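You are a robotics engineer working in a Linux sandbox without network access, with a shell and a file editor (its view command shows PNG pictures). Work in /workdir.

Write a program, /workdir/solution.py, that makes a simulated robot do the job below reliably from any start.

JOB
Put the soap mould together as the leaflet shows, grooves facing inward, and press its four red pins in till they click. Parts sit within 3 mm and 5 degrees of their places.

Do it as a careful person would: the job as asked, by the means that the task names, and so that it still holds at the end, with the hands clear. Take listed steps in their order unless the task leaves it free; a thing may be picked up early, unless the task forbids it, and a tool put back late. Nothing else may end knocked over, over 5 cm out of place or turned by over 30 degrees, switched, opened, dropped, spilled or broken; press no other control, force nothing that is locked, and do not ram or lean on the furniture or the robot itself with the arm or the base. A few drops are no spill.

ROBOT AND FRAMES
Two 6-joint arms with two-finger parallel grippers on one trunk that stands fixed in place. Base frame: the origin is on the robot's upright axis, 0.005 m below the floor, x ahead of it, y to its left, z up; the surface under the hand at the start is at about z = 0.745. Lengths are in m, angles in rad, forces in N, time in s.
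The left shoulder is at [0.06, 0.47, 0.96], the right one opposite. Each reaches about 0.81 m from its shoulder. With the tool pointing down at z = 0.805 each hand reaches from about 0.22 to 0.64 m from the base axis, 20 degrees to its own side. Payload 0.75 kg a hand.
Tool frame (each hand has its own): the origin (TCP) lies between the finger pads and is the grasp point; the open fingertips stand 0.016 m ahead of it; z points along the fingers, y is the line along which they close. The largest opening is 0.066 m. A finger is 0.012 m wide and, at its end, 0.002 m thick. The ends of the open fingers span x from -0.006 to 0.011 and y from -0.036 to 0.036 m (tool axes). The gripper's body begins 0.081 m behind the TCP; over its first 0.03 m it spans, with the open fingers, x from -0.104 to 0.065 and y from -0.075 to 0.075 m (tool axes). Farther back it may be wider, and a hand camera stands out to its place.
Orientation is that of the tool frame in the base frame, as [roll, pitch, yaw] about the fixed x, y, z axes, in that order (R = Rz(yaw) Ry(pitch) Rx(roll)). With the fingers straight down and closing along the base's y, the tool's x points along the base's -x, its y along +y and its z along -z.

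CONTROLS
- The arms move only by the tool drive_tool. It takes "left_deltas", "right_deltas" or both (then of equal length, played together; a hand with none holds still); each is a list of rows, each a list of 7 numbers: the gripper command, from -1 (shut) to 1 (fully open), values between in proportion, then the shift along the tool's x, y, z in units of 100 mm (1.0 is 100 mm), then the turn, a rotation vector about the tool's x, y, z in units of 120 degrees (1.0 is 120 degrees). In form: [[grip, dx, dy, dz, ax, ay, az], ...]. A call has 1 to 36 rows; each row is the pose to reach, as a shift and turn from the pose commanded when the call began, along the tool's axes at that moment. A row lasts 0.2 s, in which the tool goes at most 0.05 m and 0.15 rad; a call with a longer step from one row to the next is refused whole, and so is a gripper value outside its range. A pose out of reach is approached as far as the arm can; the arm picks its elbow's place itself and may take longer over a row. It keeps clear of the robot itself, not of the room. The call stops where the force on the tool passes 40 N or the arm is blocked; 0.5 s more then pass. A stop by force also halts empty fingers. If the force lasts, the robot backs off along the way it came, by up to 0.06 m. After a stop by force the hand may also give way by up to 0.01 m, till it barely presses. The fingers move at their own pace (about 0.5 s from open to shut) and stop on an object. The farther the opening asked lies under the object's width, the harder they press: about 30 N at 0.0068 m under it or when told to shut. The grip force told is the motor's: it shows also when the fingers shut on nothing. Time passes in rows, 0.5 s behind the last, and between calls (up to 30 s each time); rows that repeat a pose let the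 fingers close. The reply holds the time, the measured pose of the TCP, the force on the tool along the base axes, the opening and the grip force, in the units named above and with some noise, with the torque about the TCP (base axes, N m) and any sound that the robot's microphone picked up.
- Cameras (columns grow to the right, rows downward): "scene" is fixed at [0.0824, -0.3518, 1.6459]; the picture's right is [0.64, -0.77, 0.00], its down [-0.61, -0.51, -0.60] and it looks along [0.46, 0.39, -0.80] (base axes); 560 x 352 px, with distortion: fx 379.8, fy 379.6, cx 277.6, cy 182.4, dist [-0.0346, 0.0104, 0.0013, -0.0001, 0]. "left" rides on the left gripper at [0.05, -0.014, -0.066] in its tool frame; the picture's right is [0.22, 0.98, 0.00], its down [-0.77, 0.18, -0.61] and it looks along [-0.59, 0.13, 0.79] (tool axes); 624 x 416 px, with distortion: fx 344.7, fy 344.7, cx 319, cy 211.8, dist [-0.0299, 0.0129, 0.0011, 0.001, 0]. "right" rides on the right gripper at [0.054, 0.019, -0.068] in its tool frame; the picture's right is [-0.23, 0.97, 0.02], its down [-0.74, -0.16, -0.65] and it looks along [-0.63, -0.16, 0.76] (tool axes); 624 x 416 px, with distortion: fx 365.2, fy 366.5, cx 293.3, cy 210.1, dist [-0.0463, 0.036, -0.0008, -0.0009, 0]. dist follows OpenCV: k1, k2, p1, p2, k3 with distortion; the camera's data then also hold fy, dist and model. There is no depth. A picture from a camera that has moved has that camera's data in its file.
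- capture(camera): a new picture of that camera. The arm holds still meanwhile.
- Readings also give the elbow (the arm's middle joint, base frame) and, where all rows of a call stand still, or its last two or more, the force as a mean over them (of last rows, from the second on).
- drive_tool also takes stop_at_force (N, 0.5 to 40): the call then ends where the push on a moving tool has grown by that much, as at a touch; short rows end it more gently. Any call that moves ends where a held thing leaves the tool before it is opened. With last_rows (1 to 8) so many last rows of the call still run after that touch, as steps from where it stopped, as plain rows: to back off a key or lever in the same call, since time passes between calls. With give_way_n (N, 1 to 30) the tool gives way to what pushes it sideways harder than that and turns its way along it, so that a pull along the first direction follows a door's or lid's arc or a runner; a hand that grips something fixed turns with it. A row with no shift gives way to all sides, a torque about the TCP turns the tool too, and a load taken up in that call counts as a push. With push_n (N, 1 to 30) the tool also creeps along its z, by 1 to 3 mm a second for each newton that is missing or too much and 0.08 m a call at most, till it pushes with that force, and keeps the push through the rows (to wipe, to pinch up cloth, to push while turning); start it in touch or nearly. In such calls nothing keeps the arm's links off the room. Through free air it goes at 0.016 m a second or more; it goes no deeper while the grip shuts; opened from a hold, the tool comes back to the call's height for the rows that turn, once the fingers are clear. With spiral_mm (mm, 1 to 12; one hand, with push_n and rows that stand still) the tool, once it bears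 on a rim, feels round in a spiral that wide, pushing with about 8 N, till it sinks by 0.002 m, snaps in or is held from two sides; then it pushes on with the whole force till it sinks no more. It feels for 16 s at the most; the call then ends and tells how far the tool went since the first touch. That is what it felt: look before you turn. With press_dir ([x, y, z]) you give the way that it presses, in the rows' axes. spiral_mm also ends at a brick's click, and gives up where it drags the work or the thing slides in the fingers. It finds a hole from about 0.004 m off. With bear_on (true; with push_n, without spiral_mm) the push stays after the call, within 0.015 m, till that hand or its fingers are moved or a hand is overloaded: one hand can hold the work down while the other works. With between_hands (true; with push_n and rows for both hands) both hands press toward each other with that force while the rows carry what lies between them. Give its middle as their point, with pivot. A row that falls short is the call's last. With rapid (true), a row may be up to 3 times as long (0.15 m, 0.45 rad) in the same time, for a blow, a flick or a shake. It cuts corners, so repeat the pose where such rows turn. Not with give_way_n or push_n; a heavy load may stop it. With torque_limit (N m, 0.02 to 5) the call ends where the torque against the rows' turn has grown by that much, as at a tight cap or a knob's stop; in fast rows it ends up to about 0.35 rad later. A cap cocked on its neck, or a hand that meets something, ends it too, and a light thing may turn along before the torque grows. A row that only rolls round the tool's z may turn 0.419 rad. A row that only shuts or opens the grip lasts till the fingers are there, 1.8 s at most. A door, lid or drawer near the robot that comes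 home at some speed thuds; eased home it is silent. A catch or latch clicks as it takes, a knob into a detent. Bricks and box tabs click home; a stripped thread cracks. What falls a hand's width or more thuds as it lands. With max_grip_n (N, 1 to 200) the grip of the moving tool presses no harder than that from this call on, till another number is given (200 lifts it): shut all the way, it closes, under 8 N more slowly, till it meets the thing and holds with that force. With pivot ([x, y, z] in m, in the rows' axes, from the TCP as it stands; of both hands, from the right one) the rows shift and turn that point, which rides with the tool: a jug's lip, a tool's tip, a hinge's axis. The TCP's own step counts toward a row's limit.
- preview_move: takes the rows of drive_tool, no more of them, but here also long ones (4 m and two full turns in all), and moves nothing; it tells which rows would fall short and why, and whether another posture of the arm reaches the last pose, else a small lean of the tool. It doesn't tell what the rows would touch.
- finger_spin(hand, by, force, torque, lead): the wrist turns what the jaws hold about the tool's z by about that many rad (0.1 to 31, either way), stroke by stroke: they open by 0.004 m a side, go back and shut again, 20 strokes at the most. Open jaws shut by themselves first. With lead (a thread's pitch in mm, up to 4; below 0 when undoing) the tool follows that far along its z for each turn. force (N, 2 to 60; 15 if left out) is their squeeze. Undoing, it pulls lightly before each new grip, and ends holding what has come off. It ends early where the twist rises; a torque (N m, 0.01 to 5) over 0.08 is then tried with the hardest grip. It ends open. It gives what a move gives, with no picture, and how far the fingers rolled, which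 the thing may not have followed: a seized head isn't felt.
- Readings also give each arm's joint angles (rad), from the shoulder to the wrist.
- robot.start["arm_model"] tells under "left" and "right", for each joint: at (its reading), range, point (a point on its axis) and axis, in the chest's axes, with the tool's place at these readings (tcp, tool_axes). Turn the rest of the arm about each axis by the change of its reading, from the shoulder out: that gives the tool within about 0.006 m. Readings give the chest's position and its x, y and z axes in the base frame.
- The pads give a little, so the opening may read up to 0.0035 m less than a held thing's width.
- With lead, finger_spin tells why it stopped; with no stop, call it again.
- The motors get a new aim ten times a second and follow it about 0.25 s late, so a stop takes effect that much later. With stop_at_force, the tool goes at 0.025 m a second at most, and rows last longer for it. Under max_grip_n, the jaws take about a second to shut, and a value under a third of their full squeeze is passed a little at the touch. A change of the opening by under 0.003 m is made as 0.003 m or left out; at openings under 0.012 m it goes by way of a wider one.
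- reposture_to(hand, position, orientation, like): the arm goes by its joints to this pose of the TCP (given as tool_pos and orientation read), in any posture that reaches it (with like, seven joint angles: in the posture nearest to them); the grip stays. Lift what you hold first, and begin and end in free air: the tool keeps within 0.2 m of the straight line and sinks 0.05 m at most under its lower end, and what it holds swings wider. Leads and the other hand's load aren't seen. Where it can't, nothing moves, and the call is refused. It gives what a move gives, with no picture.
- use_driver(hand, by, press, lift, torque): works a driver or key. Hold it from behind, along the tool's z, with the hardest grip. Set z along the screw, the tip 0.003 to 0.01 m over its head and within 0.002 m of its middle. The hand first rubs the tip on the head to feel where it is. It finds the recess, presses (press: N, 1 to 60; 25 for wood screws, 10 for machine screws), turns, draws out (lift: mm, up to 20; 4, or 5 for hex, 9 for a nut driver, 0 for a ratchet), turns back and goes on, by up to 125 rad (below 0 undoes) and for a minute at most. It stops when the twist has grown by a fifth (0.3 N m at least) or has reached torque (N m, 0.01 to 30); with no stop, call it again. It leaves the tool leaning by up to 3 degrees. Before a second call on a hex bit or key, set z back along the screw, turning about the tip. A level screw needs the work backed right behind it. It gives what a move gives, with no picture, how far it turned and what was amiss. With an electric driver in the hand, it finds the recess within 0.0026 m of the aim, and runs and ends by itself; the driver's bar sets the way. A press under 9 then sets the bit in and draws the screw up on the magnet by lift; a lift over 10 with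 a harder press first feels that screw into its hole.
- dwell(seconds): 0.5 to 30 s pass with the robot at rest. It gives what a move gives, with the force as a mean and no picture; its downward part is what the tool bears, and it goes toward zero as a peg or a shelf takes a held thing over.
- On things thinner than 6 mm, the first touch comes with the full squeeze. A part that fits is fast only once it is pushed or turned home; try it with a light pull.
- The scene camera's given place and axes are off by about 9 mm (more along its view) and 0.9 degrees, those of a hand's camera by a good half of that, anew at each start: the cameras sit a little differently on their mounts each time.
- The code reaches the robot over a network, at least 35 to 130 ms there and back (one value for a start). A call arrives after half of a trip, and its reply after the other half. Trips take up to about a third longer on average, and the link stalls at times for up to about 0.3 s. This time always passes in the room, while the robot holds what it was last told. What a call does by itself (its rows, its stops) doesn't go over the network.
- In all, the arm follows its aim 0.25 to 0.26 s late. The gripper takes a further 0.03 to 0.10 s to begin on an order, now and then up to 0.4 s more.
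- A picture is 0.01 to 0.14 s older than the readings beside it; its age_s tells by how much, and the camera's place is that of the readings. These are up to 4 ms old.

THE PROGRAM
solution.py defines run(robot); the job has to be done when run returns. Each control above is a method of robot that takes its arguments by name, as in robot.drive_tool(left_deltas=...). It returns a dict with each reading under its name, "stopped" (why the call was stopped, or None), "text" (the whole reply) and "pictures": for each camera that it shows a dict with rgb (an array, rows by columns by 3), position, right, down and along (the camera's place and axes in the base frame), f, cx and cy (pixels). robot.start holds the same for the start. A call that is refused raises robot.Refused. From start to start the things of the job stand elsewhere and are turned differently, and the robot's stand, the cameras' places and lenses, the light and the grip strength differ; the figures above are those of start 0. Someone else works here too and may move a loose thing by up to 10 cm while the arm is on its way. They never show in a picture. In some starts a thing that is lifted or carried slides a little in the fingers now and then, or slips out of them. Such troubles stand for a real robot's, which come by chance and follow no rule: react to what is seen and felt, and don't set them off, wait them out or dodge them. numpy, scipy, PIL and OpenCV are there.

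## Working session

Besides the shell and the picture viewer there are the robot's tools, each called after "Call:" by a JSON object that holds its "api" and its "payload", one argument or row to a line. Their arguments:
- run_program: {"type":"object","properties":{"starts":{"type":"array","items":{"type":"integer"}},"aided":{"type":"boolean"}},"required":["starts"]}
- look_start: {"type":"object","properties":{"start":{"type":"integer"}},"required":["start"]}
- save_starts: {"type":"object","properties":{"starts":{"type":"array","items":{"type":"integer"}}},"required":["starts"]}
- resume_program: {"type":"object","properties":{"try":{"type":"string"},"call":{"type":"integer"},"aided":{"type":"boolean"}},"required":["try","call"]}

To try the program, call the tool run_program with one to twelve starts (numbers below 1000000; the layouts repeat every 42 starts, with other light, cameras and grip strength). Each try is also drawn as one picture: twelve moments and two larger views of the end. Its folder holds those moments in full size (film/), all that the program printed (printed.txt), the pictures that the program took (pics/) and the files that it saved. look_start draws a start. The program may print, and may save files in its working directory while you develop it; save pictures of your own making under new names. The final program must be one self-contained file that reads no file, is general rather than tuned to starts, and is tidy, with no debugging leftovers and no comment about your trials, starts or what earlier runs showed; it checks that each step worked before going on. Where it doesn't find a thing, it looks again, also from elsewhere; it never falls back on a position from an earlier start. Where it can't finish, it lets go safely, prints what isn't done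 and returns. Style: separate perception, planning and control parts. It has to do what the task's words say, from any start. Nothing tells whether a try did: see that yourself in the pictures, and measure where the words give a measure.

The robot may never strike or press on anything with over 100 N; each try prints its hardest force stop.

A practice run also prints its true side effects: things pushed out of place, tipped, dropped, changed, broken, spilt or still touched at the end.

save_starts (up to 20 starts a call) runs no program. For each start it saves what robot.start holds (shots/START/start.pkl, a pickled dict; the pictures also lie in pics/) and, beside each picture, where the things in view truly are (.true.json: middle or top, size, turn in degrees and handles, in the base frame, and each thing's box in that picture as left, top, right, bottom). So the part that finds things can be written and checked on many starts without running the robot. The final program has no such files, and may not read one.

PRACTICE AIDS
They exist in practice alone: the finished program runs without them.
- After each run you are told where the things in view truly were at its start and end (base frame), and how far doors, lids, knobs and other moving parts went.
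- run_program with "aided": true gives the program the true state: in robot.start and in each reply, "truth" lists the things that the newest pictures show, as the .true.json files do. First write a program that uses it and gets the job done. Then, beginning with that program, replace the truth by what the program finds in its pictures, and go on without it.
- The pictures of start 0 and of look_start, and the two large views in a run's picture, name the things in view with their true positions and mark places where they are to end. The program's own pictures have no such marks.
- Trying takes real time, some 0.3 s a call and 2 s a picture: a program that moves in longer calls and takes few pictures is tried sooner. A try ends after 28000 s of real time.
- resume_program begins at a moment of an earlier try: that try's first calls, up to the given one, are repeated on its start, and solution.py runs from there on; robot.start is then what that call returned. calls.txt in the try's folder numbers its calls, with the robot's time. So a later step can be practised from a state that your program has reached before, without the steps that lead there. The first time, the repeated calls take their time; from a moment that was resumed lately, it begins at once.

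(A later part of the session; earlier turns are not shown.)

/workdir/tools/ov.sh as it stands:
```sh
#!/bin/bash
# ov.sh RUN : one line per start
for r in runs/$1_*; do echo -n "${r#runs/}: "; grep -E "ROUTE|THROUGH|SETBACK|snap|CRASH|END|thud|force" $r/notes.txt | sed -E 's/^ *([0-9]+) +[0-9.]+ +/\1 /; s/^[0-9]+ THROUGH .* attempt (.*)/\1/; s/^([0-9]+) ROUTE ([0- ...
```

```bash
cd /workdir && cat src/d_*.py src/g_*.py
```

```text
# ==================================================================================================
# Perception: fitting the models' edges to pictures
# ==================================================================================================

# Log colour to brightness, red against green, and yellow against blue.
OPPONENT = np.array([[1 / 3, 1 / 3, 1 / 3], [1.2, -1.2, 0], [0.5, 0.5, -1]], np.float32)
# Passes of a fit: how many pixels to search across each edge, and the shrinking match widths.
FINE = ((5, (2, 1.5, 1)), (3, (1, 0.8, 0.8)))
WIDE = ((12, (6, 5, 4, 3, 2)),) + FINE
CAMERA_SLACK = (0.6 * MM, 0.002)  # how far a calibrated camera may be from where it is reckoned

# How materials look: where each of the three tones, taken against the mat, fades in and out.
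LOOKS = {"mat": ((-1.0, -0.6, 0.4, 0.7), (-0.7, -0.5, -0.16, -0.08), (-0.25, -0.15, 0.15, 0.3)),
         "wall": ((-0.4, 0.5, 8, 9), (-0.1, 0.0, 0.65, 0.85), (0.12, 0.25, 8, 9)),
         "white": ((-0.2, 0.7, 8, 9), (-0.2, -0.1, 0.12, 0.22), (-0.2, -0.1, 0.12, 0.22)),
         "blue": ((-0.8, 0.5, 8, 9), (-9, -8, -0.15, -0.05), (-9, -8, -0.17, -0.08)),
         "block": ((-9, -8, 0.6, 0.9), (0.0, 0.1, 0.65, 0.85), (-0.1, 0.05, 0.6, 0.8)),
         "red": ((-1.6, -1.0, 8, 9), (0.55, 0.85, 8, 9), (-9, -8, 1.5, 2.0))}


def tone(rgb):
    return np.log(np.asarray(rgb, np.float32) + 12) @ OPPONENT.T


TONES = tone(list(COLOURS.values()))


def is_white(tones):
    return length(tones[..., 1:] - TONES[MATERIAL["white"], 1:]) < 0.01


def spread(position, angle):
    """Covariance of a twist that is equally unsure in all directions."""
    return np.diag([position ** 2] * 3 + [angle ** 2] * 3)


def flat_spread(position, yaw, height=0.05 * MM, tilt=1e-4):
    """Covariance of the twist of a thing that stands on a level surface."""
    return np.diag(np.square([position, position, height, tilt, tilt, yaw]))


def camera_pose(picture):
    axes = np.array([picture["right"], picture["down"], picture["along"]]).T
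    return frame(Rotation.from_matrix(axes).as_matrix(), picture["position"])


class View:
    """A picture with its camera's pose and a mask of where the robot hides the table."""

    def __init__(self, picture, arms, arm=None):
        self.rgb = np.ascontiguousarray(picture["rgb"], np.uint8)
        self.focal = np.array([picture["f"], picture.get("fy", picture["f"])])
        self.centre = np.array([picture["cx"], picture["cy"]])
        self.distortion = np.array(picture.get("dist", np.zeros(5)))
        self.arm, self.reckoned = arm, camera_pose(picture)
        self.postures = {each: (each.joints, each.opening) for each in arms}
        self.reckon()

    @property
    def joints(self):
        return self.postures[self.arm][0]

    def reckon(self):
        """Works out the camera's pose and the mask from the arms' present calibration."""
        self.pose = self.reckoned = self.arm.camera(self.joints) if self.arm else self.reckoned
        self.hidden = np.zeros(self.rgb.shape[:2], np.uint8)
        for arm, posture in self.postures.items():
            self.hide(arm, *posture)
        self.hidden = cv2.dilate(self.hidden, np.ones((7, 7), np.uint8))
        self.hidden[:2] = self.hidden[-2:] = self.hidden[:, :2] = self.hidden[:, -2:] = 1

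    def hide(self, arm, joints, opening):
        tool, heights = arm.tool(joints), np.linspace(FINGER[0, 0], FINGER[-1, 0], 16)
        for finger in finger_points(opening, heights):
            pixels, depth = self.project(apply(tool, finger).reshape(4, -1, 3))
            for k in range(len(heights) - 1):
                corners = pixels[:, k:k + 2][depth[:, k:k + 2] > 0.004]
                if len(corners) > 2:
                    hull = cv2.convexHull(np.round(corners).astype(np.int32))
                    cv2.fillConvexPoly(self.hidden, hull, 1)
                    cv2.polylines(self.hidden, [hull], True, 1, 7 if arm is self.arm else 1)
        if arm is not self.arm:
            centres, radii = arm.balls(joints, opening)
            body = apply(inverse(tool), centres)[:, 2] < -0.065
            for pixel, depth, radius in zip(*self.project(centres[body]), radii[body]):
                if depth > radius:
                    size = 1.1 * radius * self.focal[0] / depth
                    cv2.circle(self.hidden, (int(pixel[0]), int(pixel[1])), int(size), 1, -1)

    def pixels(self, local):
        """Where points given in the camera's frame fall in the picture."""
        depth = np.maximum(local[..., 2], 1e-3)
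        x, y = local[..., 0] / depth, local[..., 1] / depth
        k1, k2, p1, p2, k3 = self.distortion
        r = np.minimum(x * x + y * y, 1.8)
        gain, near = 1 + r * (k1 + r * (k2 + r * k3)), r < 1.8
        bent = np.stack([x * gain + near * (2 * p1 * x * y + p2 * (r + 2 * x * x)),
                         y * gain + near * (p1 * (r + 2 * y * y) + 2 * p2 * x * y)], -1)
        return bent * self.focal + self.centre

    def project(self, points):
        local = (points - self.pose[:3, 3]) @ self.pose[:3, :3]
        return self.pixels(local), local[..., 2]

    def shows(self, pixels):
        rows, columns = self.hidden.shape
        u = np.clip(pixels[..., 0] + 0.5, 0, columns - 1).astype(int)
        v = np.clip(pixels[..., 1] + 0.5, 0, rows - 1).astype(int)
        return self.hidden[v, u] == 0

    def colours(self, pixels):
        return cv2.remap(self.rgb, pixels.astype(np.float32), None, cv2.INTER_LINEAR,
                         borderMode=cv2.BORDER_REPLICATE).astype(np.float32)

    def likeness(self, material):
        """How much each pixel looks like a material, from 0 to 1."""
        tones = tone(cv2.GaussianBlur(self.rgb, (3, 3), 0.6))
        green = tones[::4, ::4][(tones[::4, ::4, 1] < -0.1) & (self.hidden[::4, ::4] == 0)]
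        tones -= (np.median(green, 0) if len(green) > 200 else TONES[MATERIAL["mat"]]) * [1, 0, 0.6]
        fades = [np.interp(tones[..., k], bounds, (0, 1, 1, 0)) for k, bounds in enumerate(LOOKS[material])]
        return np.prod(fades, 0, np.float32)


def cast_rays(eye, rays, parts):
    """How far each ray goes till it meets a part, and the tone expected there."""
    reach, tones = np.full(len(rays), np.inf), np.tile(TONES[MATERIAL["mat"]], (len(rays), 1))
    for part in parts:
        shape, axes = part.shape, part.pose[:3, :3]
        origin, local = (eye - part.pose[:3, 3]) @ axes / part.scale, rays @ axes / part.scale + 1e-12
        near = np.nonzero(box_entry(origin, local, shape.low, shape.high)[0] < reach)[0]
        if not len(near):
            continue
        entry, by_axis = box_entry(origin, local[near, None], shape.boxes[:, 0], shape.boxes[:, 1])
        first = np.nonzero(entry.min(1) < reach[near])[0]
        box, hit = entry[first].argmin(1), near[first]
        reach[hit], axis = entry[first, box], by_axis[first, box].argmax(1)
        level = origin[axis] + local[hit, axis] * reach[hit]
        recessed = (level > shape.low[axis] + 1e-4) & (level < shape.high[axis] - 1e-4)
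        tones[hit] = TONES[shape.materials[box]]
        tones[hit, 0] -= (np.abs(axes[2, axis]) < 0.5) * (0.5 + 0.35 * recessed)
    return reach, tones


class Trace:
    """A part's visible edge samples in one view, with the picture's edges found across them."""

    def __init__(self, view, part, scene, radius):
        self.view, self.part, self.radius = view, part, radius
        eye = view.pose[:3, 3]
        blockers = [p for p in scene if p is not part] + ([] if part.kind == "pin" else [part])
        rows = part.shape.outline(apply(inverse(part.pose), eye) / part.scale)
        points = apply(part.pose, rows[:, :3] * part.scale)
        pixels, depth = view.project(points)
        tangents, rays = rows[:, 3:6] @ part.pose[:3, :3].T, unit(points - eye)
        across = np.cross(tangents, rays)
        keep = np.nonzero(view.shows(pixels) & (depth > 0.02) & (length(across) > 0.25))[0]
        if len(keep):
            keep = keep[cast_rays(eye, rays[keep], blockers)[0] > length(points[keep] - eye) - 0.6 * MM]
        self.count = len(keep)
        if not self.count:
            return
        rows, points, rays, across = rows[keep], points[keep], rays[keep], across[keep]
        aside = unit(across) * 1.5 / view.focal[0]
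        left, right = np.split(cast_rays(eye, np.r_[rays + aside, rays - aside], blockers)[1], 2)
        paint = rows[:, 7].astype(int)
        left[paint != UNPAINTED] = TONES[paint[paint != UNPAINTED]]
        self.local, self.origin = rows[:, :3], pixels[keep]
        self.weight = rows[:, 6] * length(across) * (length(left - right) > 0.05)
        self.weight[is_white(left) & is_white(right)] *= 0.5
        along = unit(view.project(points + 1e-4 * tangents[keep])[0] - self.origin)
        coarseness = np.maximum(part.shape.softness * view.focal[0] / depth[keep, None], 1)
        self.normal = along[:, ::-1] * [1, -1] / coarseness
        self.find_edges(along * coarseness, left[:, None], right[:, None])

    def find_edges(self, along, left, right):
        """Rates colour steps across each sample by how well they agree with the expected step."""
        steps = span(self.radius + 2, 0.5)
        line = self.origin[:, None] + along[:, None, ::-1] * [1, -1] * steps[:, None]
        profile = sum(self.view.colours(line + k * along[:, None]) for k in (-0.8, 0, 0.8)) / 3
        after, before = (profile[:, 4:] + profile[:, 3:-1]) / 2, (profile[:, :-4] + profile[:, 1:-3]) / 2
        change = (2 * (after - before) / (after + before + 24)) @ OPPONENT.T
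        size = length(change) + 1e-6
        expected, least = left - right, 0.0
        if self.part.kind == "pin":  # it is glossy, and may show against anything
            expected, least = (left - tone(before)) * [0.25, 1, 1], 0.25
        agreement = np.clip(((change * unit(expected)).sum(2) / size - 0.1) / 0.6, least, 1)
        response = agreement * size ** 2 / (size ** 2 + 0.01) * self.view.shows(line[:, 2:-2])
        self.response = response[:, 1:-1]
        slope = length(after - before)
        a, b, c = slope[:, :-2], slope[:, 1:-1], slope[:, 2:]
        peak = (b > a) & (b >= c)
        place = np.where(peak, steps[3:-3] + 0.25 * (a - c) / np.minimum(a - 2 * b + c, -1e-6), 999)
        best = np.argsort(-self.response * peak, axis=1)[:, :4]
        self.strength = np.take_along_axis(self.response * peak, best, 1)
        self.place = np.take_along_axis(place, best, 1)

    def match(self, width):
        """Pairs each sample with an edge; gives the misses in pixels and how much each counts."""
        view = self.view
        self.points = apply(self.part.pose, self.local * self.part.scale)
        pixels, depth = view.project(self.points)
        misses = ((pixels - self.origin) * self.normal).sum(1)[:, None] - self.place
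        belief = self.strength * np.exp(-0.5 * np.minimum((misses / width) ** 2, 60))
        best = np.arange(self.count), belief.argmax(1)
        slant = (self.points - view.pose[:3, 3]) @ view.pose[:3, :2] / depth[:, None]
        pull = np.c_[self.normal, -(self.normal * slant).sum(1)] * (view.focal[0] / depth)[:, None]
        self.pull = pull @ view.pose[:3, :3].T
        return misses[best], self.weight * belief[best] ** 2 / (belief.sum(1) + 0.05)

    def slopes(self, pivot):
        """How the last misses change when the part moves by a twist about the pivot."""
        return np.c_[self.pull, np.cross(self.points - pivot, self.pull)]


def trace_all(views, parts, scene, radius):
    traces = (Trace(view, part, scene, radius) for view in views for part in parts)
    return [trace for trace in traces if trace.count]


@dataclass
class Fit:
    """How well the pictures bear out a fit."""
    traces: list
    information: np.ndarray  # from the pictures alone, on the twists of the groups, then the views

    def evidence(self, *parts, width=1.0):
        """The weight of the edge samples that were found, and of all that should show."""
        traces = [t for t in self.traces if not parts or t.part in parts]
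        return sum(t.match(width)[1].sum() for t in traces), sum(t.weight.sum() for t in traces)

    def quality(self, *parts):
        found, expected = self.evidence(*parts)
        return found / (expected + 15)


def fit(views, scene, groups=(), fixed=(), passes=FINE, slack=CAMERA_SLACK):
    """Adjusts the views' poses and those of some groups of parts until the edges agree.

    A group is a list of parts that move as one, with the covariance of its first part's twist.
    The fixed parts only serve to place the cameras; the scene's parts may hide others.
    """
    slot = {part: k for k, (parts, _) in enumerate(groups) for part in parts}
    movers = [parts[0] for parts, _ in groups] + list(views)
    homes = [parts[0].pose for parts, _ in groups] + [view.reckoned for view in views]
    priors = np.linalg.inv([covariance for _, covariance in groups] + [spread(*slack)] * len(views))
    blocks = np.arange(6 * len(movers)).reshape(-1, 6)
    for radius, widths in passes:
        traces = trace_all(views, [*slot, *fixed], scene, radius)
        for width in widths:
            normal, push = np.zeros((blocks.size, blocks.size)), np.zeros(blocks.size)
            for trace in traces:
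                miss, weight = trace.match(width)
                slopes, block = -trace.slopes(trace.view.pose[:3, 3]), blocks[movers.index(trace.view)]
                if trace.part in slot:
                    k = slot[trace.part]
                    slopes, block = np.c_[slopes, trace.slopes(movers[k].pose[:3, 3])], np.r_[block, blocks[k]]
                weighted = slopes.T * weight / width ** 2
                normal[np.ix_(block, block)] += weighted @ slopes
                push[block] -= weighted @ miss
            information = normal.copy()
            strays = offset(np.array([mover.pose for mover in movers]), np.array(homes))
            for block, prior, stray in zip(blocks, priors, strays):
                normal[np.ix_(block, block)] += prior
                push[block] -= prior @ stray
            twists = np.linalg.solve(normal, push).reshape(-1, 6)
            for (parts, _), twist in zip(groups, twists):
                move_together(parts, nudge(parts[0].pose, twist))
            for view, twist in zip(views, twists[len(groups):]):
                view.pose = nudge(view.pose, twist)
    return Fit(traces, information)


def move_together(parts, pose):
    """Gives the first part this pose, and carries the others along."""
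    motion = pose @ inverse(parts[0].pose)
    for part in parts[1:]:
        part.pose = motion @ part.pose
    parts[0].pose = pose


def best_twist(views, parts, scene, twists, pivot, radius, blur=2):
    """Of many small twists of some parts about a pivot, the one that lays most edges on edges."""
    traces = trace_all(views, parts, scene, radius)
    if not traces:
        return np.zeros(6)
    for trace in traces:
        trace.match(1.0)
    slopes = np.concatenate([trace.slopes(pivot) for trace in traces])
    response = np.concatenate([trace.response * trace.weight[:, None] for trace in traces])
    stride = 1 + len(slopes) * len(twists) // 4_000_000
    slopes, response = slopes[::stride], response[::stride].astype(np.float32)
    response = cv2.GaussianBlur(cv2.dilate(response, np.ones((1, 2 * blur + 1))), (4 * blur + 1, 1), blur)
    response[:, [0, -1]] = 0
    column = np.clip(2 * (twists @ slopes.T + radius) + 0.5, 0, response.shape[1] - 1).astype(np.int16)
    modesty = 1 - 0.08 * length(twists / (np.abs(twists).max(0) + 1e-3))
    return twists[(response[np.arange(len(slopes)), column].sum(1) * modesty).argmax()]
# ==================================================================================================
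# Planning: ways through free air, and places to look from
# ==================================================================================================

ELBOW_ROOM = 0.025  # kept from everything in free air
JOINT_PACE = np.array([1.6, 1.6, 1.3, 1.0, 1.0, 1.0])  # relative time that a radian takes


def travel(start, goal):
    return length((goal - start) * JOINT_PACE)


def gap_between(first, second):
    """The gap between two sets of balls, or between each pair of many."""
    (a, a_radii), (b, b_radii) = first, second
    squares = (a * a).sum(-1)[..., :, None] + (b * b).sum(-1)[..., None, :] - 2 * a @ b.swapaxes(-1, -2)
    return (np.sqrt(np.abs(squares)) - a_radii[:, None] - b_radii).min((-1, -2))


def rooms(bench, arm, joints):
    """In each of these postures, the room to the things, over the table and to the other arm."""
    balls = arm.balls(joints, loaded=True)
    aloft = (balls[0][..., 2] - balls[1]).min(-1) - bench.table - WALL_HEIGHT * MM  # over things unknown
    apart = gap_between(balls, bench.other(arm).balls(loaded=True))
    return np.stack([bench.clearance(*balls), aloft, apart], -1)


def joint_path(corners, step):
    legs = [np.linspace(a, b, int(travel(a, b) / step) + 2)[1:] for a, b in zip(corners, corners[1:])]
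    return np.vstack([corners[0], *legs])


def plan_transit(bench, arm, goal):
    """Postures by way of which the arm gets to the goal without touching anything, or None."""
    start, lift = arm.joints, np.array([0, -1, 0, 0, 0, 0])
    ends, vias = rooms(bench, arm, np.array([start, goal])), [[]]
    for amount in (0.08, 0.16, 0.3, 0.5):
        first, last = start + amount * lift, goal + amount * lift
        vias += [[first], [last], [(first + last) / 2], [first, last]]
        for waist in (start[0], goal[0], 0):
            vias.append([first, np.r_[waist, REST[1:3], (start + goal)[3:] / 2], last])
    scatter = np.random.default_rng(0).normal(size=(40, 6)) * [0.3, 0.3, 0.3, 0.6, 0.4, 0.6]
    vias += [[start + 0.1 * lift, (start + goal) / 2 + 0.3 * lift + s, goal + 0.1 * lift] for s in scatter]
    first, last = arm.solve(arm.tool(np.array([start, goal])) @ shift(z=-0.07))
    vias += [[first], [last], [first, last]] + [[first, REST + 1.5 * s, last] for s in scatter]
    ways = [np.array([start, *(np.clip(q, JOINT_LOW, JOINT_HIGH) for q in via), goal]) for via in vias]
    for way in sorted(ways, key=lambda way: travel(way[:-1], way[1:]).sum()):
        path = joint_path(way, 0.06)
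        needed = (ends[:, None] + 0.06 * travel(way[[0, -1], None], path)[..., None]).min(0)
        if (rooms(bench, arm, path) > np.minimum(needed, ELBOW_ROOM) - 0.003).all():
            return way
    return None


def plan_retreat(bench, arm):
    """The pose to which an open hand draws back from the other hand's load."""
    angle, distance = grid(np.arange(-45, 46, 15) * DEG, (0.05, 0.07, 0.09, 0.11)).T
    goals, halfway = (arm.tool() @ shift(far * np.sin(angle), 0, -far * np.cos(angle))
                      for far in (distance, distance / 3))
    other, postures = bench.other(arm), arm.solve(goals)
    free = np.minimum(rooms(bench, arm, postures).min(1), ELBOW_ROOM)
    free += np.minimum(gap_between(arm.balls(arm.solve(halfway)), other.balls()), 0.01)
    merit = free + np.minimum(joint_margin(postures), 0.05) - 0.01 * np.abs(angle) - 0.05 * distance
    return goals[merit.argmax()]


def viewpoints(arm, target, distances, slants):
    """Postures from which the camera has the target in the part of its picture that is free."""
    bearings = [(distance, slant, azimuth) for distance in distances for slant in np.multiply(slants, DEG)
                for azimuth in np.linspace(0, 2 * np.pi, int(24 * np.sin(slant)) + 1, endpoint=False)]
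    distance, slant, azimuth = np.array(bearings).T[..., None]
    cameras = (shift(*target) @ turn("z", azimuth) @ turn("y", slant + np.pi) @ shift(z=-distance)
               @ turn("z", np.arange(0, 360, 20) * DEG) @ turn("x", -0.25))
    joints = arm.solve(cameras.reshape(-1, 4, 4) @ inverse(arm.eye))
    return joints[joint_margin(joints) > 0.1]


def first_free(bench, arm, postures, others=()):
    """The first of these postures that has room, also when the other arm takes some other postures."""
    other, blocked = bench.other(arm), []
    for batch in np.array_split(postures, len(postures) // 40 + 1):
        x, y, _ = arm.tool(batch)[:, :3, 3].T
        free = (rooms(bench, arm, batch).min(1) > 1.2 * ELBOW_ROOM) & (x < 0.72) & (np.abs(y) < 0.6)
        for joints in others:
            free &= gap_between(arm.balls(batch), other.balls(joints, loaded=True)) > ELBOW_ROOM
        for posture in batch[free]:
            if all(travel(posture, each) > 0.8 for each in blocked):
                if not other.load or plan_transit(bench, arm, posture) is not None:
                    return posture
                blocked.append(posture)
    raise Setback(f"the {arm.side} hand finds no place to look from")


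def plan_look(bench, arm, target, distance, earlier=()):
    """A handy posture to look down on a target, from another direction than the earlier views."""
    postures = viewpoints(arm, target, (distance, 1.3 * distance), (0, 12, 24, 36, 48))
    sight = arm.camera(postures)[:, :3, 3] - target
    cost = 0.3 * travel(arm.joints, postures) - 3 * unit(sight)[:, 2] + 2 * length(sight) / distance
    for view in earlier:
        cost += 4 * np.maximum(0.55 - length(unit(sight) - unit(view.pose[:3, 3] - target)), 0)
    return first_free(bench, arm, postures[np.argsort(cost + 2 * bench.whim(len(cost)))])


def levers(points, pivot):
    """How each point moves (3 x 6) with a twist about the pivot."""
    return np.array([np.c_[np.eye(3), np.cross(point - pivot, np.eye(3))] for point in points])


def plan_watch(bench, arm, others, part=None):
    """A posture from which to measure best where a part is; by default, the other hand's load.

    The other arm will take the given postures; the first of them is the one that matters most.
    """
    holder, lens = bench.other(arm), View(arm.picture, [arm], arm)
    part = part or Part(holder.load.kind, holder.tool(others[0]) @ holder.hold, holder.load.scale)
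    scene = [other for other in bench.resting if other is not part]
    rows = part.shape.outline(np.array([1.0, 0, 1]))
    rows = rows[np.linspace(0, len(rows) - 1, 36).astype(int)]
    points, tangents = apply(part.pose, rows[:, :3] * part.scale), rows[:, 3:6] @ part.pose[:3, :3].T
    postures = viewpoints(arm, part.middle, (0.15, 0.19, 0.24, 0.3, 0.38), (15, 30, 42, 54, 64, 73))
    cameras = arm.camera(postures)
    local, rays = apply(inverse(cameras), points), cameras[:, None, :3, 3] - points
    pixels, directions, distances = lens.pixels(local), unit(rays), length(rays)
    shows = np.all([lens.shows(pixels + step) for step in grid((-12, 12), (-12, 12))], 0)
    for centre, radius in zip(*holder.balls(others[0])):
        along = np.clip((directions * (centre - points)).sum(-1), 0, distances)
        shows &= length(points + along[..., None] * directions - centre) > radius
    for k, point in enumerate(points):
        shows[:, k] &= cast_rays(point, directions[:, k], scene)[0] > distances[:, k]
    normals = np.cross(tangents, directions) * (shows / (0.002 * distances))[..., None]
    slopes = np.einsum("nka,kai->nki", normals, levers(points, part.pose[:3, 3]))
    prior = hold_spread(holder.tool(others[0]), part)
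    covariance = np.linalg.inv(slopes.swapaxes(1, 2) @ slopes + np.linalg.inv(prior))
    marks = levers(apply(part.pose, part.marks[:-1]), part.pose[:3, 3]) * [[1], [1], [0.6]]
    variance = np.einsum("mai,nij,maj->nm", marks, covariance, marks, optimize=True)
    edge_on = np.maximum(0.5 - np.abs(directions.mean(1) @ part.pose[:3, 1]), 0) * (part.kind != "pin")
    cost = np.sqrt(variance.max(1)) / MM + 0.025 * travel(arm.joints, postures) + edge_on - 0.4 * shows.mean(1)
    posture = first_free(bench, arm, postures[np.argsort(cost + 2 * bench.whim(len(cost)))], others)
    k = np.argmin(length(postures - posture)); note(" watcher", np.sqrt(variance[k].max()) / MM, shows[k].mean(), rays[k].mean(0) @ part.pose[:3, :3] / MM)  #DBG
    return posture


def plan_calibration(bench, arm, count):
    """Postures that show the base and together tell most about the arm's errors, in a handy order."""
    middle = bench.base.middle
    postures = viewpoints(arm, middle, (0.2, 0.27, 0.36), (0, 15, 30, 45))
    centres, radii = arm.balls(postures)
    safe = (centres[..., 2] - radii).min(1) > bench.table + 0.11
    safe &= (apply(inverse(bench.base.pose), centres)[..., 1] + radii).max(1) < 0.1
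    postures = postures[safe & (np.abs(postures[:, 3]) < 1.6)]
    postures = postures[rooms(bench, arm, postures).min(1) > 0.05]
    errors, cameras = arm.errors, arm.camera(postures)
    changed = [motion @ cameras for motion in (*shift(*0.03 * np.eye(3)), turn("z", 0.03))]
    changed.append(frame(cameras[:, :3, :3], middle + 1.03 * (cameras[:, :3, 3] - middle)))
    for change in np.diag(ERROR_SPREAD):
        arm.set_errors(errors + change)
        changed.append(arm.camera(postures))
    arm.set_errors(errors)
    slopes = [offset(poses, cameras) / np.repeat(CAMERA_SLACK, 3) for poses in changed]
    gains = np.einsum("ink,jnk,n->nij", slopes, slopes, 0.25 / length(cameras[:, :3, 3] - middle))
    known, chosen = np.eye(len(slopes)), []
    for _ in range(count):
        worth = np.linalg.slogdet(known + gains)[1]
        worth[chosen] = -np.inf
        chosen.append(worth.argmax())
        known += gains[chosen[-1]]
    chosen.sort(key=lambda k: postures[k, 5])
    trip = [postures[chosen.pop(0)]]
    while chosen:
        trip.append(postures[chosen.pop(travel(trip[-1], postures[chosen]).argmin())])
    return trip
```

```bash
cd /workdir && cat src/h_*.py; tools/ov.sh 024; cat tools/n.sh; cat dev/why.py
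```

```text
# ==================================================================================================
# Planning: grasps, and the route of a part from the table to its seat
# ==================================================================================================

HOVER = 0.06  # how far over a grasp or a seat the straight moves begin
HAND_OVER_COST, PUT_DOWN_COST = 4.0, 4.5
LEANS = np.array([0, 4, 7, 10, 13]) * DEG  # a long wall let go at such a lean settles upright
FINGER_LEVELS = np.array([16, 12, 8, 4, 0, -5, -10, -16, -23, -32, -42, -52]) * MM


@dataclass
class Grasps:
    """Ways to hold a part: the TCP's poses in the part's frame, the widths gripped, and costs."""
    poses: np.ndarray
    widths: np.ndarray
    costs: np.ndarray

    def __getitem__(self, index):
        return Grasps(self.poses[index], self.widths[index], self.costs[index])


def bar_grasps(part):
    """Grasps over any long edge or face of a wall or divider, tilted along its length."""
    size_x, size_y, size_z = part.size
    places = span(size_x / 2 - (0.032 if "wall" in part.kind else 0.014), 0.014)
    tilts = -41, -35, -27, -15, 0, 15, 27, 35, 41
    across = grid(places, tilts, (0, 180), [0], (0.021, 0.014), [size_y], [size_z])
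    below = grid(span(0.04, 0.04), (-50, -25, 0, 25, 50), (0, 180), [180], [0.015], [size_y], [size_z])
    flat = grid(span(0.04, 0.04), (-20, 0, 20), (0, 180), (-90, 90), [min(size_y, 0.011)], [size_z], [size_y])
    place, tilt, flip, roll, depth, width, height = np.vstack([across, below, flat]).T
    poses = (shift(place, 0, size_z / 2) @ turn("x", roll * DEG) @ shift(z=height / 2 - depth)
             @ turn("y", np.pi + tilt * DEG) @ turn("z", flip * DEG) @ shift(z=-FINGERTIP))
    lever = 0.055 if "wall" in part.kind else 0.06
    return Grasps(poses, width, (place / lever) ** 2 + (tilt / 50) ** 2 + 0.7 * (depth < 0.02))


def pin_grasps(part):
    """Grasps on the head, which serve to set the pin, and on the shaft, which serve to pass it on."""
    heights = np.array([PIN_LENGTH - HEAD_LENGTH / 2, 32, 22]) * MM * part.scale
    height, tilt, flip, roll = grid(heights, (0, 25, 40, 48, 54, 60, 72, 85, 100, 115, 130), (0, 180),
                                    (0, 90, 180, 270)).T
    head = height == heights[0]
    poses = (shift(z=height) @ turn("z", roll * DEG) @ turn("y", np.pi + tilt * DEG) @ turn("z", flip * DEG)
             @ shift(z=np.where(head, 0.005, 0.0035) - FINGERTIP))
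    return Grasps(poses, 2 * np.where(head, HEAD_RADIUS, PIN_RADIUS) * MM * part.scale, 1.0 * ~head)


def grasps_of(part):
    return pin_grasps(part) if part.kind == "pin" else bar_grasps(part)


def grasp_of(arm):
    """The grasp by which an arm holds its load."""
    return Grasps(inverse(arm.hold)[None], np.array([arm.opening + 0.002]), np.zeros(1))


def shortage(value, enough, least):
    """A cost that grows to 1 as a value falls from enough to the least that will do."""
    return np.where(value < least, np.inf, (np.maximum(enough - value, 0) / (enough - least)) ** 2)


def reach_costs(arm, tools, margin):
    """Costs of the postures for these tool poses and for hovering over them."""
    costs = [shortage(joint_margin(arm.solve(shift(z=z) @ tools)), 0.35, margin) for z in (0, HOVER + 0.03)]
    return 1.5 * np.maximum(*costs)


def body_costs(bench, arm, tools, least, ignore=()):
    centres, radii = arm.balls(arm.solve(tools))
    body = slice(2 * len(FINGER_BALLS), None)
    return shortage(bench.clearance(centres[:, body], radii[body], ignore), 0.022, least)


def lowest_tip(tools, openings):
    """The height of the lowest corner of the fingertips."""
    _, half_width, _, thickness = FINGER[0]
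    up = tools[..., 2, :]
    return (up[..., 3] + FINGERTIP * up[..., 2] - half_width * np.abs(up[..., 0])
            - (openings / 2 + thickness) * np.abs(up[..., 1]))


def finger_room(bench, tools, openings, ignore, levels=FINGER_LEVELS):
    """How far the fingers stay from the things near them as they come straight down to these poses."""
    points = finger_points(0, levels).reshape(-1, 3)
    outward = np.outer(np.repeat([0.5, -0.5], len(points) // 2), [0, 1, 0])
    points = apply(tools, points + openings[:, None, None] * outward)
    points = np.concatenate([points + [0, 0, z] for z in (0, 0.008, 0.02, 0.035)], 1)
    return bench.clearance(points, 0, ignore, table=False)


def pick_variants(part):
    """The poses, from where a part rests, into which the closing fingers may tip it; and their costs."""
    if part.kind == "pin":
        leans = np.array([0, -15, 15, -28, 28, -40, 40]) * DEG
        return turn("z", np.arctan2(part.pose[2, 1], part.pose[2, 0]) + leans), 4 * np.abs(leans)
    leans = np.array([0, -8, 8, -15, 15, -22, 22] if "wall" in part.kind else [0, -4, 4, -8, 8]) * DEG
    pivot = shift(z=part.size[2] / 2) @ shift(*0.008 * part.pose[2, :3])
    return pivot @ turn("x", leans) @ inverse(pivot), 2 * (leans != 0) + (leans / (8 * DEG)) ** 2


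def pick_openings(bench, part, tools, widths):
    """For each grasp, the opening that best clears the part and its neighbours, and a cost."""
    margins, costs = np.array([0.007, 0.005, 0.0035, 0.0025]), []
    widths = widths + 0.012 * np.abs(tools[:, 2, 1]) * (part.kind != "pin")
    for margin in margins:
        tips = finger_room(bench, tools, widths + 2 * margin, [part], FINGER_LEVELS[:1])
        flanks = finger_room(bench, tools, widths + 2 * margin, [part])
        costs.append(3 * shortage(margin, 0.007, 0.002) + 4 * shortage(tips, 0.006, 0)
                     + 6 * shortage(flanks, 0.004, -0.001 if part.kind == "pin" else -0.009))
    return widths + 2 * margins[np.argmin(costs, 0)], np.min(costs, 0)


def pick_costs(bench, arm, part, grasps):
    """Costs (variants x grasps) of picking a part up; a variant is tried only where it may be better."""
    variants, extras = pick_variants(part)
    table = np.full((len(variants), len(grasps.poses)), np.inf)
    for k, (variant, extra) in enumerate(zip(variants, extras)):
        tools = part.pose @ variant @ grasps.poses
        costs = extra + reach_costs(arm, tools, 0.1) + shortage(-np.abs(tools[:, 2, 1]), -0.1, -0.75)
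        costs += 3 * shortage(lowest_tip(tools, grasps.widths + 0.008) - bench.table, 0.001, -0.0045)
        if (left := costs < table.min(0)).any():
            costs[left] += body_costs(bench, arm, tools[left], 0.005)
        if (left := costs < table.min(0)).any():
            table[k, left] = costs[left] + pick_openings(bench, part, tools[left], grasps.widths[left])[1]
    return table


def seat_variants(part):
    """The poses, from its seat, in which a part may be let go; and their costs."""
    if part.kind == "long wall":
        edge = shift(y=part.size[1] / 2)
        off_liner = shift(y=-(0.1 + LINER[2] * np.tan(LEANS)) * MM)
        return off_liner @ edge @ turn("x", -LEANS) @ inverse(edge), (LEANS > 0) + (LEANS / (8 * DEG)) ** 2
    steps = {"short wall": 1, "pin": 24}.get(part.kind, 2)
    return turn("z", np.arange(steps) * 2 * np.pi / steps), np.zeros(steps)


def place_costs(bench, arm, part, index, grasps, margin=0.1):
    """Costs (variants x grasps) of setting a part into a seat."""
    variants, extra = seat_variants(part)
    proud = shift(z=0.006 * (part.kind == "pin"))
    tools = ((proud @ bench.seat_pose(part.kind, index) @ variants)[:, None] @ grasps.poses).reshape(-1, 4, 4)
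    costs = np.where(tools[:, 2, 2] < -0.35, np.repeat(extra, len(grasps.poses)) + 1 + tools[:, 2, 2], np.inf)
    if (left := np.isfinite(costs)).any():
        costs[left] += reach_costs(arm, tools[left], margin)
    if (left := np.isfinite(costs)).any():
        costs[left] += body_costs(bench, arm, tools[left], 0.06 * margin)
    if (left := np.isfinite(costs)).any():
        openings = np.tile(grasps.widths, len(variants))[left] + 0.012
        costs[left] += shortage(finger_room(bench, tools[left], openings, [part]), 0.008, 0.035 * margin)
    return costs.reshape(len(variants), -1)


def plan_press(bench, pin):
    """The arm, and its pose, with the edge of its shut fingertips on a pin's head."""
    azimuth, tilt, flip = grid(np.arange(0, 360, 15), np.arange(8, 62, 4), (0, 180)).T * DEG
    tools = (shift(*pin.top) @ turn("z", azimuth) @ turn("y", np.pi - tilt)
             @ shift(-FINGER[0, 1], 0, -FINGERTIP) @ turn("z", flip))
    home = shift(z=-bench.misses(pin)[0, 2]) @ tools
    costs = np.array([reach_costs(arm, tools, 0.08) + body_costs(bench, arm, home, 0.004, [pin])
                      + 2 * tilt ** 2 + bench.whim(len(tools)) for arm in bench.arms])
    if not np.isfinite(costs.min()):
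        raise Setback("no hand reaches the pin's head")
    hand, k = np.unravel_index(costs.argmin(), costs.shape)
    return bench.arms[hand], tools[k]


def meeting_poses(bench, part):
    """Poses between the arms at which a part may change hands."""
    angles = grid(np.arange(0, 360, 30), (-90, -45, 0, 45, 90), np.arange(0, 360, 45)) * DEG
    angles = angles[(np.abs(angles[:, 1]) < 1) | (angles[:, 2] == 0)]
    attitudes = turn("z", angles[:, 0]) @ turn("y", angles[:, 1]) @ turn("x", angles[:, 2])
    places = shift(*grid([0.38], (-0.07, 0.07), [bench.table + 0.17]).T)
    return (places[:, None] @ attitudes @ shift(z=-part.size[2] / 2)).reshape(-1, 4, 4)


def meeting_costs(bench, arm, grasps, poses):
    """Costs (grasps x poses) of holding a part at meeting poses, and of drawing back from them."""
    tools = poses @ grasps.poses[:, None]
    costs = np.where(tools[..., 2, 2] < 0.15, 1 + tools[..., 2, 2], np.inf)
    for back in (0, HOVER):
        left = np.isfinite(costs)
        costs[left] += shortage(joint_margin(arm.solve(tools[left] @ shift(z=-back))), 0.5, 0.2)
    hand, left = arm.hand_balls(0.04), np.isfinite(costs)
    lowest = (apply(tools[left], hand[:, :3])[..., 2] - hand[:, 3]).min(1)
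    costs[left] += shortage(lowest - bench.table, 0.12, 0.06)
    return costs


def hand_over_costs(bench, part, giver, given, taken):
    """Costs (given x taken grasps) of passing a part to the other hand."""
    poses, hands, ease = meeting_poses(bench, part), [], []
    for arm, grasps in ((giver, given), (bench.other(giver), taken)):
        balls = np.array([arm.hand_balls(width + 0.014) for width in grasps.widths])
        hands.append((apply(grasps.poses, balls[..., :3]), balls[0, :, 3]))
        ease.append(meeting_costs(bench, arm, grasps, poses))
    gaps = np.array([gap_between((centres, hands[0][1]), hands[1]) for centres in hands[0][0]])
    best = np.array([(row + ease[1]).min(1) for row in ease[0]])
    return HAND_OVER_COST + 2 * shortage(gaps, 0.03, 0.008) + 0.3 * best


def plan_meeting(bench, giver, grasp):
    """The pose at which the giver is to hold its load out for the other hand to take it by a grasp."""
    taker, poses = bench.other(giver), meeting_poses(bench, giver.load)
    held = grasp_of(giver)
    costs = meeting_costs(bench, giver, held, poses)[0] + meeting_costs(bench, taker, grasp[None], poses)[0]
    giving, taking = giver.solve(poses @ held.poses), taker.solve(poses @ grasp.poses)
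    costs += 0.15 * (travel(giver.joints, giving) + travel(taker.joints, taking)) + 0.5 * (1 - poses[:, 2, 2])
    for k in np.argsort(costs)[:np.isfinite(costs).sum()]:
        balls = giver.balls(giving[k]), taker.balls(taking[k], grasp.widths + 0.014)
        free = min(bench.clearance(*giver.balls(giving[k], loaded=True)), bench.clearance(*balls[1]))
        if gap_between(*balls) > 0.004 and free > ELBOW_ROOM:
            return poses[k]
    raise Setback("the hands find no place to meet")


def resting_places(bench, part):
    """Poses in which a part may be put down on a free part of the table, and their costs."""
    x, y, yaw = grid(np.arange(0.26, 0.68, 0.05), np.arange(-0.42, 0.6, 0.06), np.arange(0, 360, 30)).T
    poses, balls = shift(x, y, bench.table) @ turn("z", yaw * DEG), part.balls()
    if part.kind == "pin":
        poses = poses @ shift(z=PIN_RADIUS * MM) @ turn("y", np.pi / 2 - PIN_SLOPE)
    gaps = bench.clearance(apply(poses, balls[:, :3]), balls[:, 3], table=False)
    insets = np.array([min(map(bench.inset, marks)) for marks in apply(poses, part.marks)])
    costs = 3 * shortage(gaps, 0.08, 0.025) + 3 * shortage(insets, 0.1, 0.04) + bench.whim(len(poses))
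    best = np.argsort(costs)[:400]
    return poses[best], costs[best] + PUT_DOWN_COST


def table_costs(bench, arm, tools, widths):
    """Costs of holding a part by these tool poses while it rests on a free part of the table."""
    costs = 3 * shortage(lowest_tip(tools, widths + 0.008) - bench.table, 0.001, -0.003)
    costs += shortage(-tools[..., 2, 2], 0.7, 0.4)
    left = np.isfinite(costs)
    costs[left] += reach_costs(arm, tools[left], 0.1)
    return costs


def plan_put_down(bench, arm, poses, costs):
    """The cost and the tool's pose for putting its load down at the best of some resting places."""
    part, rolls = arm.load, np.arange(0, 360, 15 if arm.load.kind == "pin" else 90) * DEG
    if part.kind == "pin":
        variants, extra = turn("z", rolls), 0
    else:
        heights = np.abs(turn("x", rolls)[:, 2, :3]) @ part.size / 2
        variants = shift(z=heights) @ turn("x", rolls) @ shift(z=-heights[0])
        extra = 30 * (rolls != 0) + 60 * ("divider" in part.kind)
    tools = poses[:, None] @ variants @ inverse(arm.hold)
    costs = costs[:, None] + extra + table_costs(bench, arm, tools, arm.opening)
    if (left := np.isfinite(costs)).any():
        costs[left] += body_costs(bench, arm, tools[left], 0.005)
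    return costs.min(), tools.reshape(-1, 4, 4)[costs.argmin()]


def plan_lay_aside(bench, arm):
    """The tool's pose for putting down a load that is not wanted now."""
    cost, tool = plan_put_down(bench, arm, *resting_places(bench, arm.load))
    if not np.isfinite(cost):
        raise Setback(f"there is no room to put the {arm.load.kind} down")
    return tool


@dataclass
class Step:
    """The next thing to do with a part, and the cost of its whole route to a seat."""
    cost: float
    target: object  # a grasp, a pose of the tool or the index of a seat
    action: str
    arm: Arm
    part: Part


class Router:
    """Plans by which hands, grasps and halts on the table the parts of one kind go to their seats."""

    def __init__(self, bench, kind):
        self.bench, self.sample = bench, Part(kind, np.eye(4), bench.base.scale)
        grasps, (left, right) = grasps_of(self.sample), bench.arms
        self.grasps = {arm: grasps[arm.clears(self.sample, grasps.poses)] for arm in bench.arms}
        passes = hand_over_costs(bench, self.sample, left, self.grasps[left], self.grasps[right])
        self.passes = {left: passes, right: passes.T}

    def onward(self, index, places, handling):
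        """The costs of going on to a seat: from each hand's grasps, and from each resting place."""
        bench, held, own = self.bench, {}, {}
        for arm, grasps in self.grasps.items():
            own[arm] = grasps.costs + 2 * bench.whim(len(grasps.costs))
            held[arm] = own[arm] + place_costs(bench, arm, self.sample, index, grasps).min(0)
        for arm in bench.arms * 3:
            resting = places + np.min([(handling[each] + held[each]).min(1) for each in bench.arms], 0)
            passed = (self.passes[arm] + held[bench.other(arm)]).min(1)
            halted = np.inf if "divider" in self.sample.kind else (handling[arm] + resting[:, None]).min(0)
            held[arm] = np.minimum(held[arm], own[arm] + np.minimum(passed, halted))
        return held, resting

    def steps_in_hand(self, arm, index, held, poses, resting):
        bench, part, other = self.bench, arm.load, self.bench.other(arm)
        passed = hand_over_costs(bench, part, arm, grasp_of(arm), self.grasps[other])[0] + held[other]
        fitted = place_costs(bench, arm, part, index, grasp_of(arm), 0.03).min()
        return [Step(fitted + 2 * arm.failures ** 2, index, "fit", arm, part),
                Step(passed.min() + arm.failures ** 2, self.grasps[other][passed.argmin()], "hand over", arm, part),
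                Step(*plan_put_down(bench, arm, poses, resting), "put down", arm, part)]

    def next_step(self, seats):
        """Shares the parts out among the open seats, and gives the step to begin with."""
        bench, kind, table = self.bench, self.sample.kind, []
        poses, places = resting_places(bench, self.sample)
        handling = {arm: table_costs(bench, arm, poses[:, None] @ grasps.poses, grasps.widths)
                    for arm, grasps in self.grasps.items()}
        onward = [self.onward(index, places, handling) for index in seats]
        for arm in [arm for arm in bench.arms if arm.load]:
            table.append([self.steps_in_hand(arm, index, held, poses, resting)
                          for index, (held, resting) in zip(seats, onward)])
        for part in [part for part in bench.loose if part.kind == kind]:
            picks = {arm: pick_costs(bench, arm, part, grasps).min(0) for arm, grasps in self.grasps.items()}
            totals = [{arm: picks[arm] + held[arm] for arm in picks} for held, _ in onward]
            table.append([[Step(costs.min(), self.grasps[arm][costs.argmin()], "pick", arm, part)
                           for arm, costs in total.items()] for total in totals])
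        table = [[min(steps, key=lambda step: step.cost) for steps in row] for row in table]
        costs = np.reshape([[min(step.cost, 999) for step in row] for row in table], (-1, len(seats)))
        note(" costs", costs)  #DBG
        ranked = [(table[j][k].action == "pick", k * ("long" in kind), costs[j, k], j, k)
                  for j, k in zip(*linear_sum_assignment(costs)) if costs[j, k] < 999]
        if not ranked or min(ranked)[0] and any(arm.load for arm in bench.arms):
            raise Setback(f"there is no way to put in a {kind}")
        *_, j, k = min(ranked)
        return table[j][k]


# ==================================================================================================
# Planning: drawing the base a few centimetres nearer where its far side is hard to reach
# ==================================================================================================

DRAW_COST = 3.0
DRAW_LIMIT = 0.04  # how far the base's middle may end from where it stood
FRICTION_RADIUS = 0.15  # the distance from the base's middle at which the table's friction acts


def far_side_cost(bench):
    wall = Part("long wall", np.eye(4), bench.base.scale)
    grasps = grasps_of(wall)
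    usable = [(arm, grasps[arm.clears(wall, grasps.poses)]) for arm in bench.arms]
    return min((place_costs(bench, arm, wall, 0, own) + own.costs).min() for arm, own in usable)


def drawn(base, hook, distance):
    """The base's pose after a point on it has been drawn some way toward the robot."""
    lever = np.array([-hook[1], hook[0]]) / FRICTION_RADIUS
    slide = np.linalg.solve(np.eye(2) + np.outer(lever, lever), [0, -distance])
    return base.pose @ shift(*slide) @ turn("z", lever @ slide / FRICTION_RADIUS)


def plan_hook(bench, arm, hook):
    """The tool's pose, and its cost, with the shut fingertips on the board just behind the liner."""
    azimuth, tilt, roll = grid(np.arange(-90, 91, 15), np.arange(15, 60, 5), np.arange(0, 360, 15)).T * DEG
    tools = turn("z", azimuth) @ turn("y", np.pi - tilt) @ turn("z", roll) @ shift(z=-FINGERTIP)
    tools = shift(*apply(bench.base.pose, hook + [0, 0.014, 0])) @ shift(z=-lowest_tip(tools, 0)) @ tools
    costs = reach_costs(arm, tools, 0.1) + body_costs(bench, arm, tools, 0.008)
    costs += 8 * (tools[:, :3, 2] @ bench.base.pose[:3, 1]) ** 2
    return tools[costs.argmin()], costs.min()


def plan_draw(bench):
    """The arm, its pose, the point on the liner's far edge and the distance to draw it; or None."""
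    base, pose = bench.base, bench.base.pose
    best, least = None, far_side_cost(bench)
    gaps = np.array([part.gap_to(base) for part in bench.loose])
    note("far side", least)  #DBG
    for along in span(0.09, 0.03) if least > DRAW_COST else ():
        hook = np.array([along, LINER[1] / 2 * MM, BOARD[2] * MM]) * base.scale
        tool, strain, arm = min(((*plan_hook(bench, arm, hook), arm) for arm in bench.arms), key=lambda plan: plan[1])
        for distance in np.arange(0.012, 0.06, 0.007):
            base.pose = drawn(base, hook, distance)
            stray = offset(base.pose, bench.home)
            if length(stray[:2]) < DRAW_LIMIT and abs(stray[5]) < 20 * DEG:
                crowding = np.minimum(gaps, 0.012) - [part.gap_to(base) for part in bench.loose]
                cost = DRAW_COST + 0.2 * strain + far_side_cost(bench) + (crowding.max(initial=0) / 0.008) ** 2
                if cost < least:
                    best, least = (arm, tool, hook, distance), cost
            base.pose = pose
    note("draw", least, *((best[0].side, best[1][:3, 2], best[2] / MM, best[3] / MM) if best else ()))  #DBG
    return best
024_start0: |80 lw10L > #0: 0 [167 long wall does not sit in its place] |197 lw0L #1: 0 |249 sw0L #1: 0 [828 short wall does not go in] |882 lw1L #1: 0 [944 no way to put in a long wall] [998 no way to put in a long wall] |1052 lw14L [1058 left hand met something] 1061 END 238 1712 
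024_start10: |79 lw0L #0: 0 |144 lw0L #1: 0 |186 sw0L #1: 0 0 1 |258 sw0L #0: 0 0 0 |334 pn0L #2: 0 * |390 pn6L [392 left arm finds no free way] |448 pn7L _ |465 pn0L #0: 0 * |528 pn5L _ |549 pn0L #1: 0 * |606 pn11L > #3: 0 * |678 ld5R > #0: 0 |761 ld3R #1: [775 ld unseen right hand] #1: [783 ld unseen right hand] > #1: 0 |867 sd3R #3: 0 0 |942 sd6R > #0: 0 0 |1003 sd6R > #2: 0 0 |1075 sd6R > #1: 0 0 1165 END 250 2288 
024_start13: |79 lw7L > #0: 1 |185 lw0L #1: 0 |243 sw1L #1: 0 3 1 |475 sw6L > #0: 0 6 6 |952 pn0L #0: 0 * |1017 pn3R #1: 0 * |1072 pn5L _ |1094 pn0L #2: [1109 left reach] #2: 0 * |1163 pn6L [1174 pin slipped out of the left hand] |1204 pn6L > #3: 0 * |1280 ld2R #0: [1292 ld unseen right hand] #0: 0 |1376 ld1R [1384 ld slipped out of the right hand] |1414 ld1R #1: [1427 ld unseen right hand] #1: 0 [1466 ld unseen right hand] [1520 no way to put in a ld] 1522 END 235 2820 
024_start14: |81 lw3L #0: 0 150 CRASH Traceback (most recent call last): 150 END 39 344 
024_start16: |79 lw1L #0: 0 |119 lw0L #1: [128 left arm finds no free way] #1: 0 |167 sw0L #1: 0 0 0 |232 sw5L > #0: 0 0 0 |311 pn0R #1: [324 right reach] #3: [333 right reach] _ |347 pn0R #1: 0 * |406 pn0R #3: [467 right reach] #3: 0 * |539 pn1L #0: 0 * |610 pn6L _ |628 pn0L #2: 0 * |691 ld5R > #0: [716 ld unseen left hand] #0: 0 |767 ld1R #1: 0 |833 sd1R #2: 1 0 |939 sd0R #3: 0 0 [1018 sd does not sit in its place] |1048 sd6R #1: 0 0 |1120 sd7R > #0: 0 0 1207 END 226 2498 
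024_start2: |79 lw0L #0: 0 |122 lw0L #1: 0 |165 sw0L #1: 0 0 0 |223 sw5L > #0: 0 0 0 |310 pn0R #1: 0 * |371 pn1R #3: 0 * |427 pn4L #2: 0 * |493 pn7R > #0: [519 left reach] #0: 0 * |577 ld5R #1: 0 |629 ld5R > #0: 0 |691 sd1R #3: 0 0 |779 sd2R [781 sd is not where it was] |811 sd3R #2: 1 0 |926 sd5R > #0: 1 0 |1021 sd6R > #1: 0 0 1126 END 191 2240 
024_start4: |79 lw6L > #0: 0 |161 lw0L #1: 0 |221 sw1L #1: 0 1 1 |356 sw5L > #0: 0 1 1 |553 pn0L #0: 0 * |619 pn0R #1: 0 * |687 pn1R (697 F) #2: [703 right reach] #3: [712 right reach] _ |725 pn2R #3: [739 right reach] #2: 0 * |804 pn12R #3: 0 * |874 ld1R #0: [886 ld unseen right hand] #0: [894 ld unseen right hand] #0: [902 ld unseen right hand] > #1: 0 |965 ld1R #0: [978 ld unseen right hand] #0: [986 ld unseen right hand] #0: [994 ld unseen right hand] #0: 0 [1042 ld unseen right hand] 1044 END 186 2050 
024_start5: |79 lw6L > #0: 0 |158 lw0L #1: 0 |198 sw0L #1: 0 [674 short wall does not go in] |704 lw8L #1: 2 [825 long wall does not sit in its place] [825 left reach] [825 left reach] 827 END 86 1240 
024_start6: |81 lw5L #0: 0 |124 lw0L #1: 0 |175 sw0L #1: 0 0 0 |242 sw5L > #0: 0 0 0 |315 pn0R #1: 0 * |374 pn1L #2: 0 * |432 pn6L > #3: 0 * [518 no way to put in a pin] [578 no way to put in a pin] [638 no way to put in a pin] [668 no way to put in a pin] 670 END 166 1332 
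024_start7: |79 lw1L #0: 0 |138 lw0L #1: 0 |178 sw0L #1: 0 0 0 |254 sw3L #0: 1 0 0 |400 pn0R #1: 0 * |458 pn1L #0: 0 * |518 pn5L > #3: 0 * |600 pn13R > #2: [623 left reach] #2: 0 * |686 ld1R #0: 0 |781 ld1R #1: 0 |851 sd0R #3: 0 0 |927 sd2R #2: 0 0 |1021 sd5R > #0: 0 0 |1102 sd5R > #1: 0 0 1193 END 177 2413 
024_start8: |80 lw0L #0: 0 |129 lw0L #1: 1 |195 sw0L #1: 0 0 0 |269 sw2L #0: 0 0 0 |348 pn0R #1: 0 * |426 pn1R #3: 0 * |484 pn3L #0: 2 (588 F) [594 pin does not sit in its place] |624 pn2L #2: 0 * |688 pn6R > #0: [714 left reach] #0: 0 * |771 ld2R #0: [783 ld unseen right hand] #1: [791 ld unseen right hand] #0: 0 |836 ld1R #1: [852 ld unseen right hand] #1: [860 ld unseen right hand] #1: 0 |925 sd1R #3: 0 0 |998 sd3R #2: 1 0 |1124 sd5R > #1: 0 0 [1223 sd does not sit in its place] |1253 sd5R > #0: 0 0 1325 END 208 2495 
024_start9: |79 lw7L [90 long wall slipped out of the left hand] |120 lw7L > #0: 0 |194 lw0L #1: 0 |254 sw0L #1: 0 0 0 |321 sw5L > #0: 0 0 0 |406 pn0R #3: 0 * |464 pn1L #0: 0 * |522 pn4L #2: [537 left reach] #2: 0 * |596 pn5L > #1: 0 * (677 F) |678 ld2R #0: [693 ld unseen right hand] #0: 0 [735 ld unseen right hand] |789 ld2R #1: [802 ld unseen right hand] #1: 0 (861 F) [869 ld unseen right hand] 872 END 199 1820 
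#!/bin/bash
# n.sh run from to [pattern]
awk -v a=$2 -v b=$3 '$1>=a && $1<=b' runs/$1/notes.txt | grep -E "${4:- AT |CAUGHT|THROUGH|feel|SETBACK|press|TEXT}" | sed -E 's/^ *([0-9]+) +[0-9.]+ +/\1 /; s/([0-9]\.[0-9]{2})[0-9]/\1/g' | cut -c1-${W:-170}
from load import *
job=undump(sys.argv[1]);bench=job.bench;bench.setbacks=0
print('base',bench.base.pose[:3,3],yaw_of(bench.base.pose)/DEG)
seats=job.bench.open_seats;kind=sys.argv[2] if len(sys.argv)>2 else seats[0][0]
parts=[p for p in bench.parts if p.kind==kind and p.seat is None]
for arm in bench.arms:
    for p in parts:
        g=grasps_of(p);g=g[arm.clears(p,g.poses)]
        c=pick_costs(bench,arm,p,g).min(0)+g.costs;k=c.argmin()
        print(arm.side,'pick',p.middle.round(3),round(yaw_of(p.pose)/DEG),p.pose[2,2].round(2),'held' if arm.load is p else '',np.isfinite(c).sum(),c[k].round(1),harness.gdesc(p,g[k]))
    for kk,i in seats:
        if kk==kind:
            c=place_costs(bench,arm,p,i,g).min(0)+g.costs;k=c.argmin();print(arm.side,'place',i,np.isfinite(c).sum(),c[k].round(1),harness.gdesc(p,g[k]))
```

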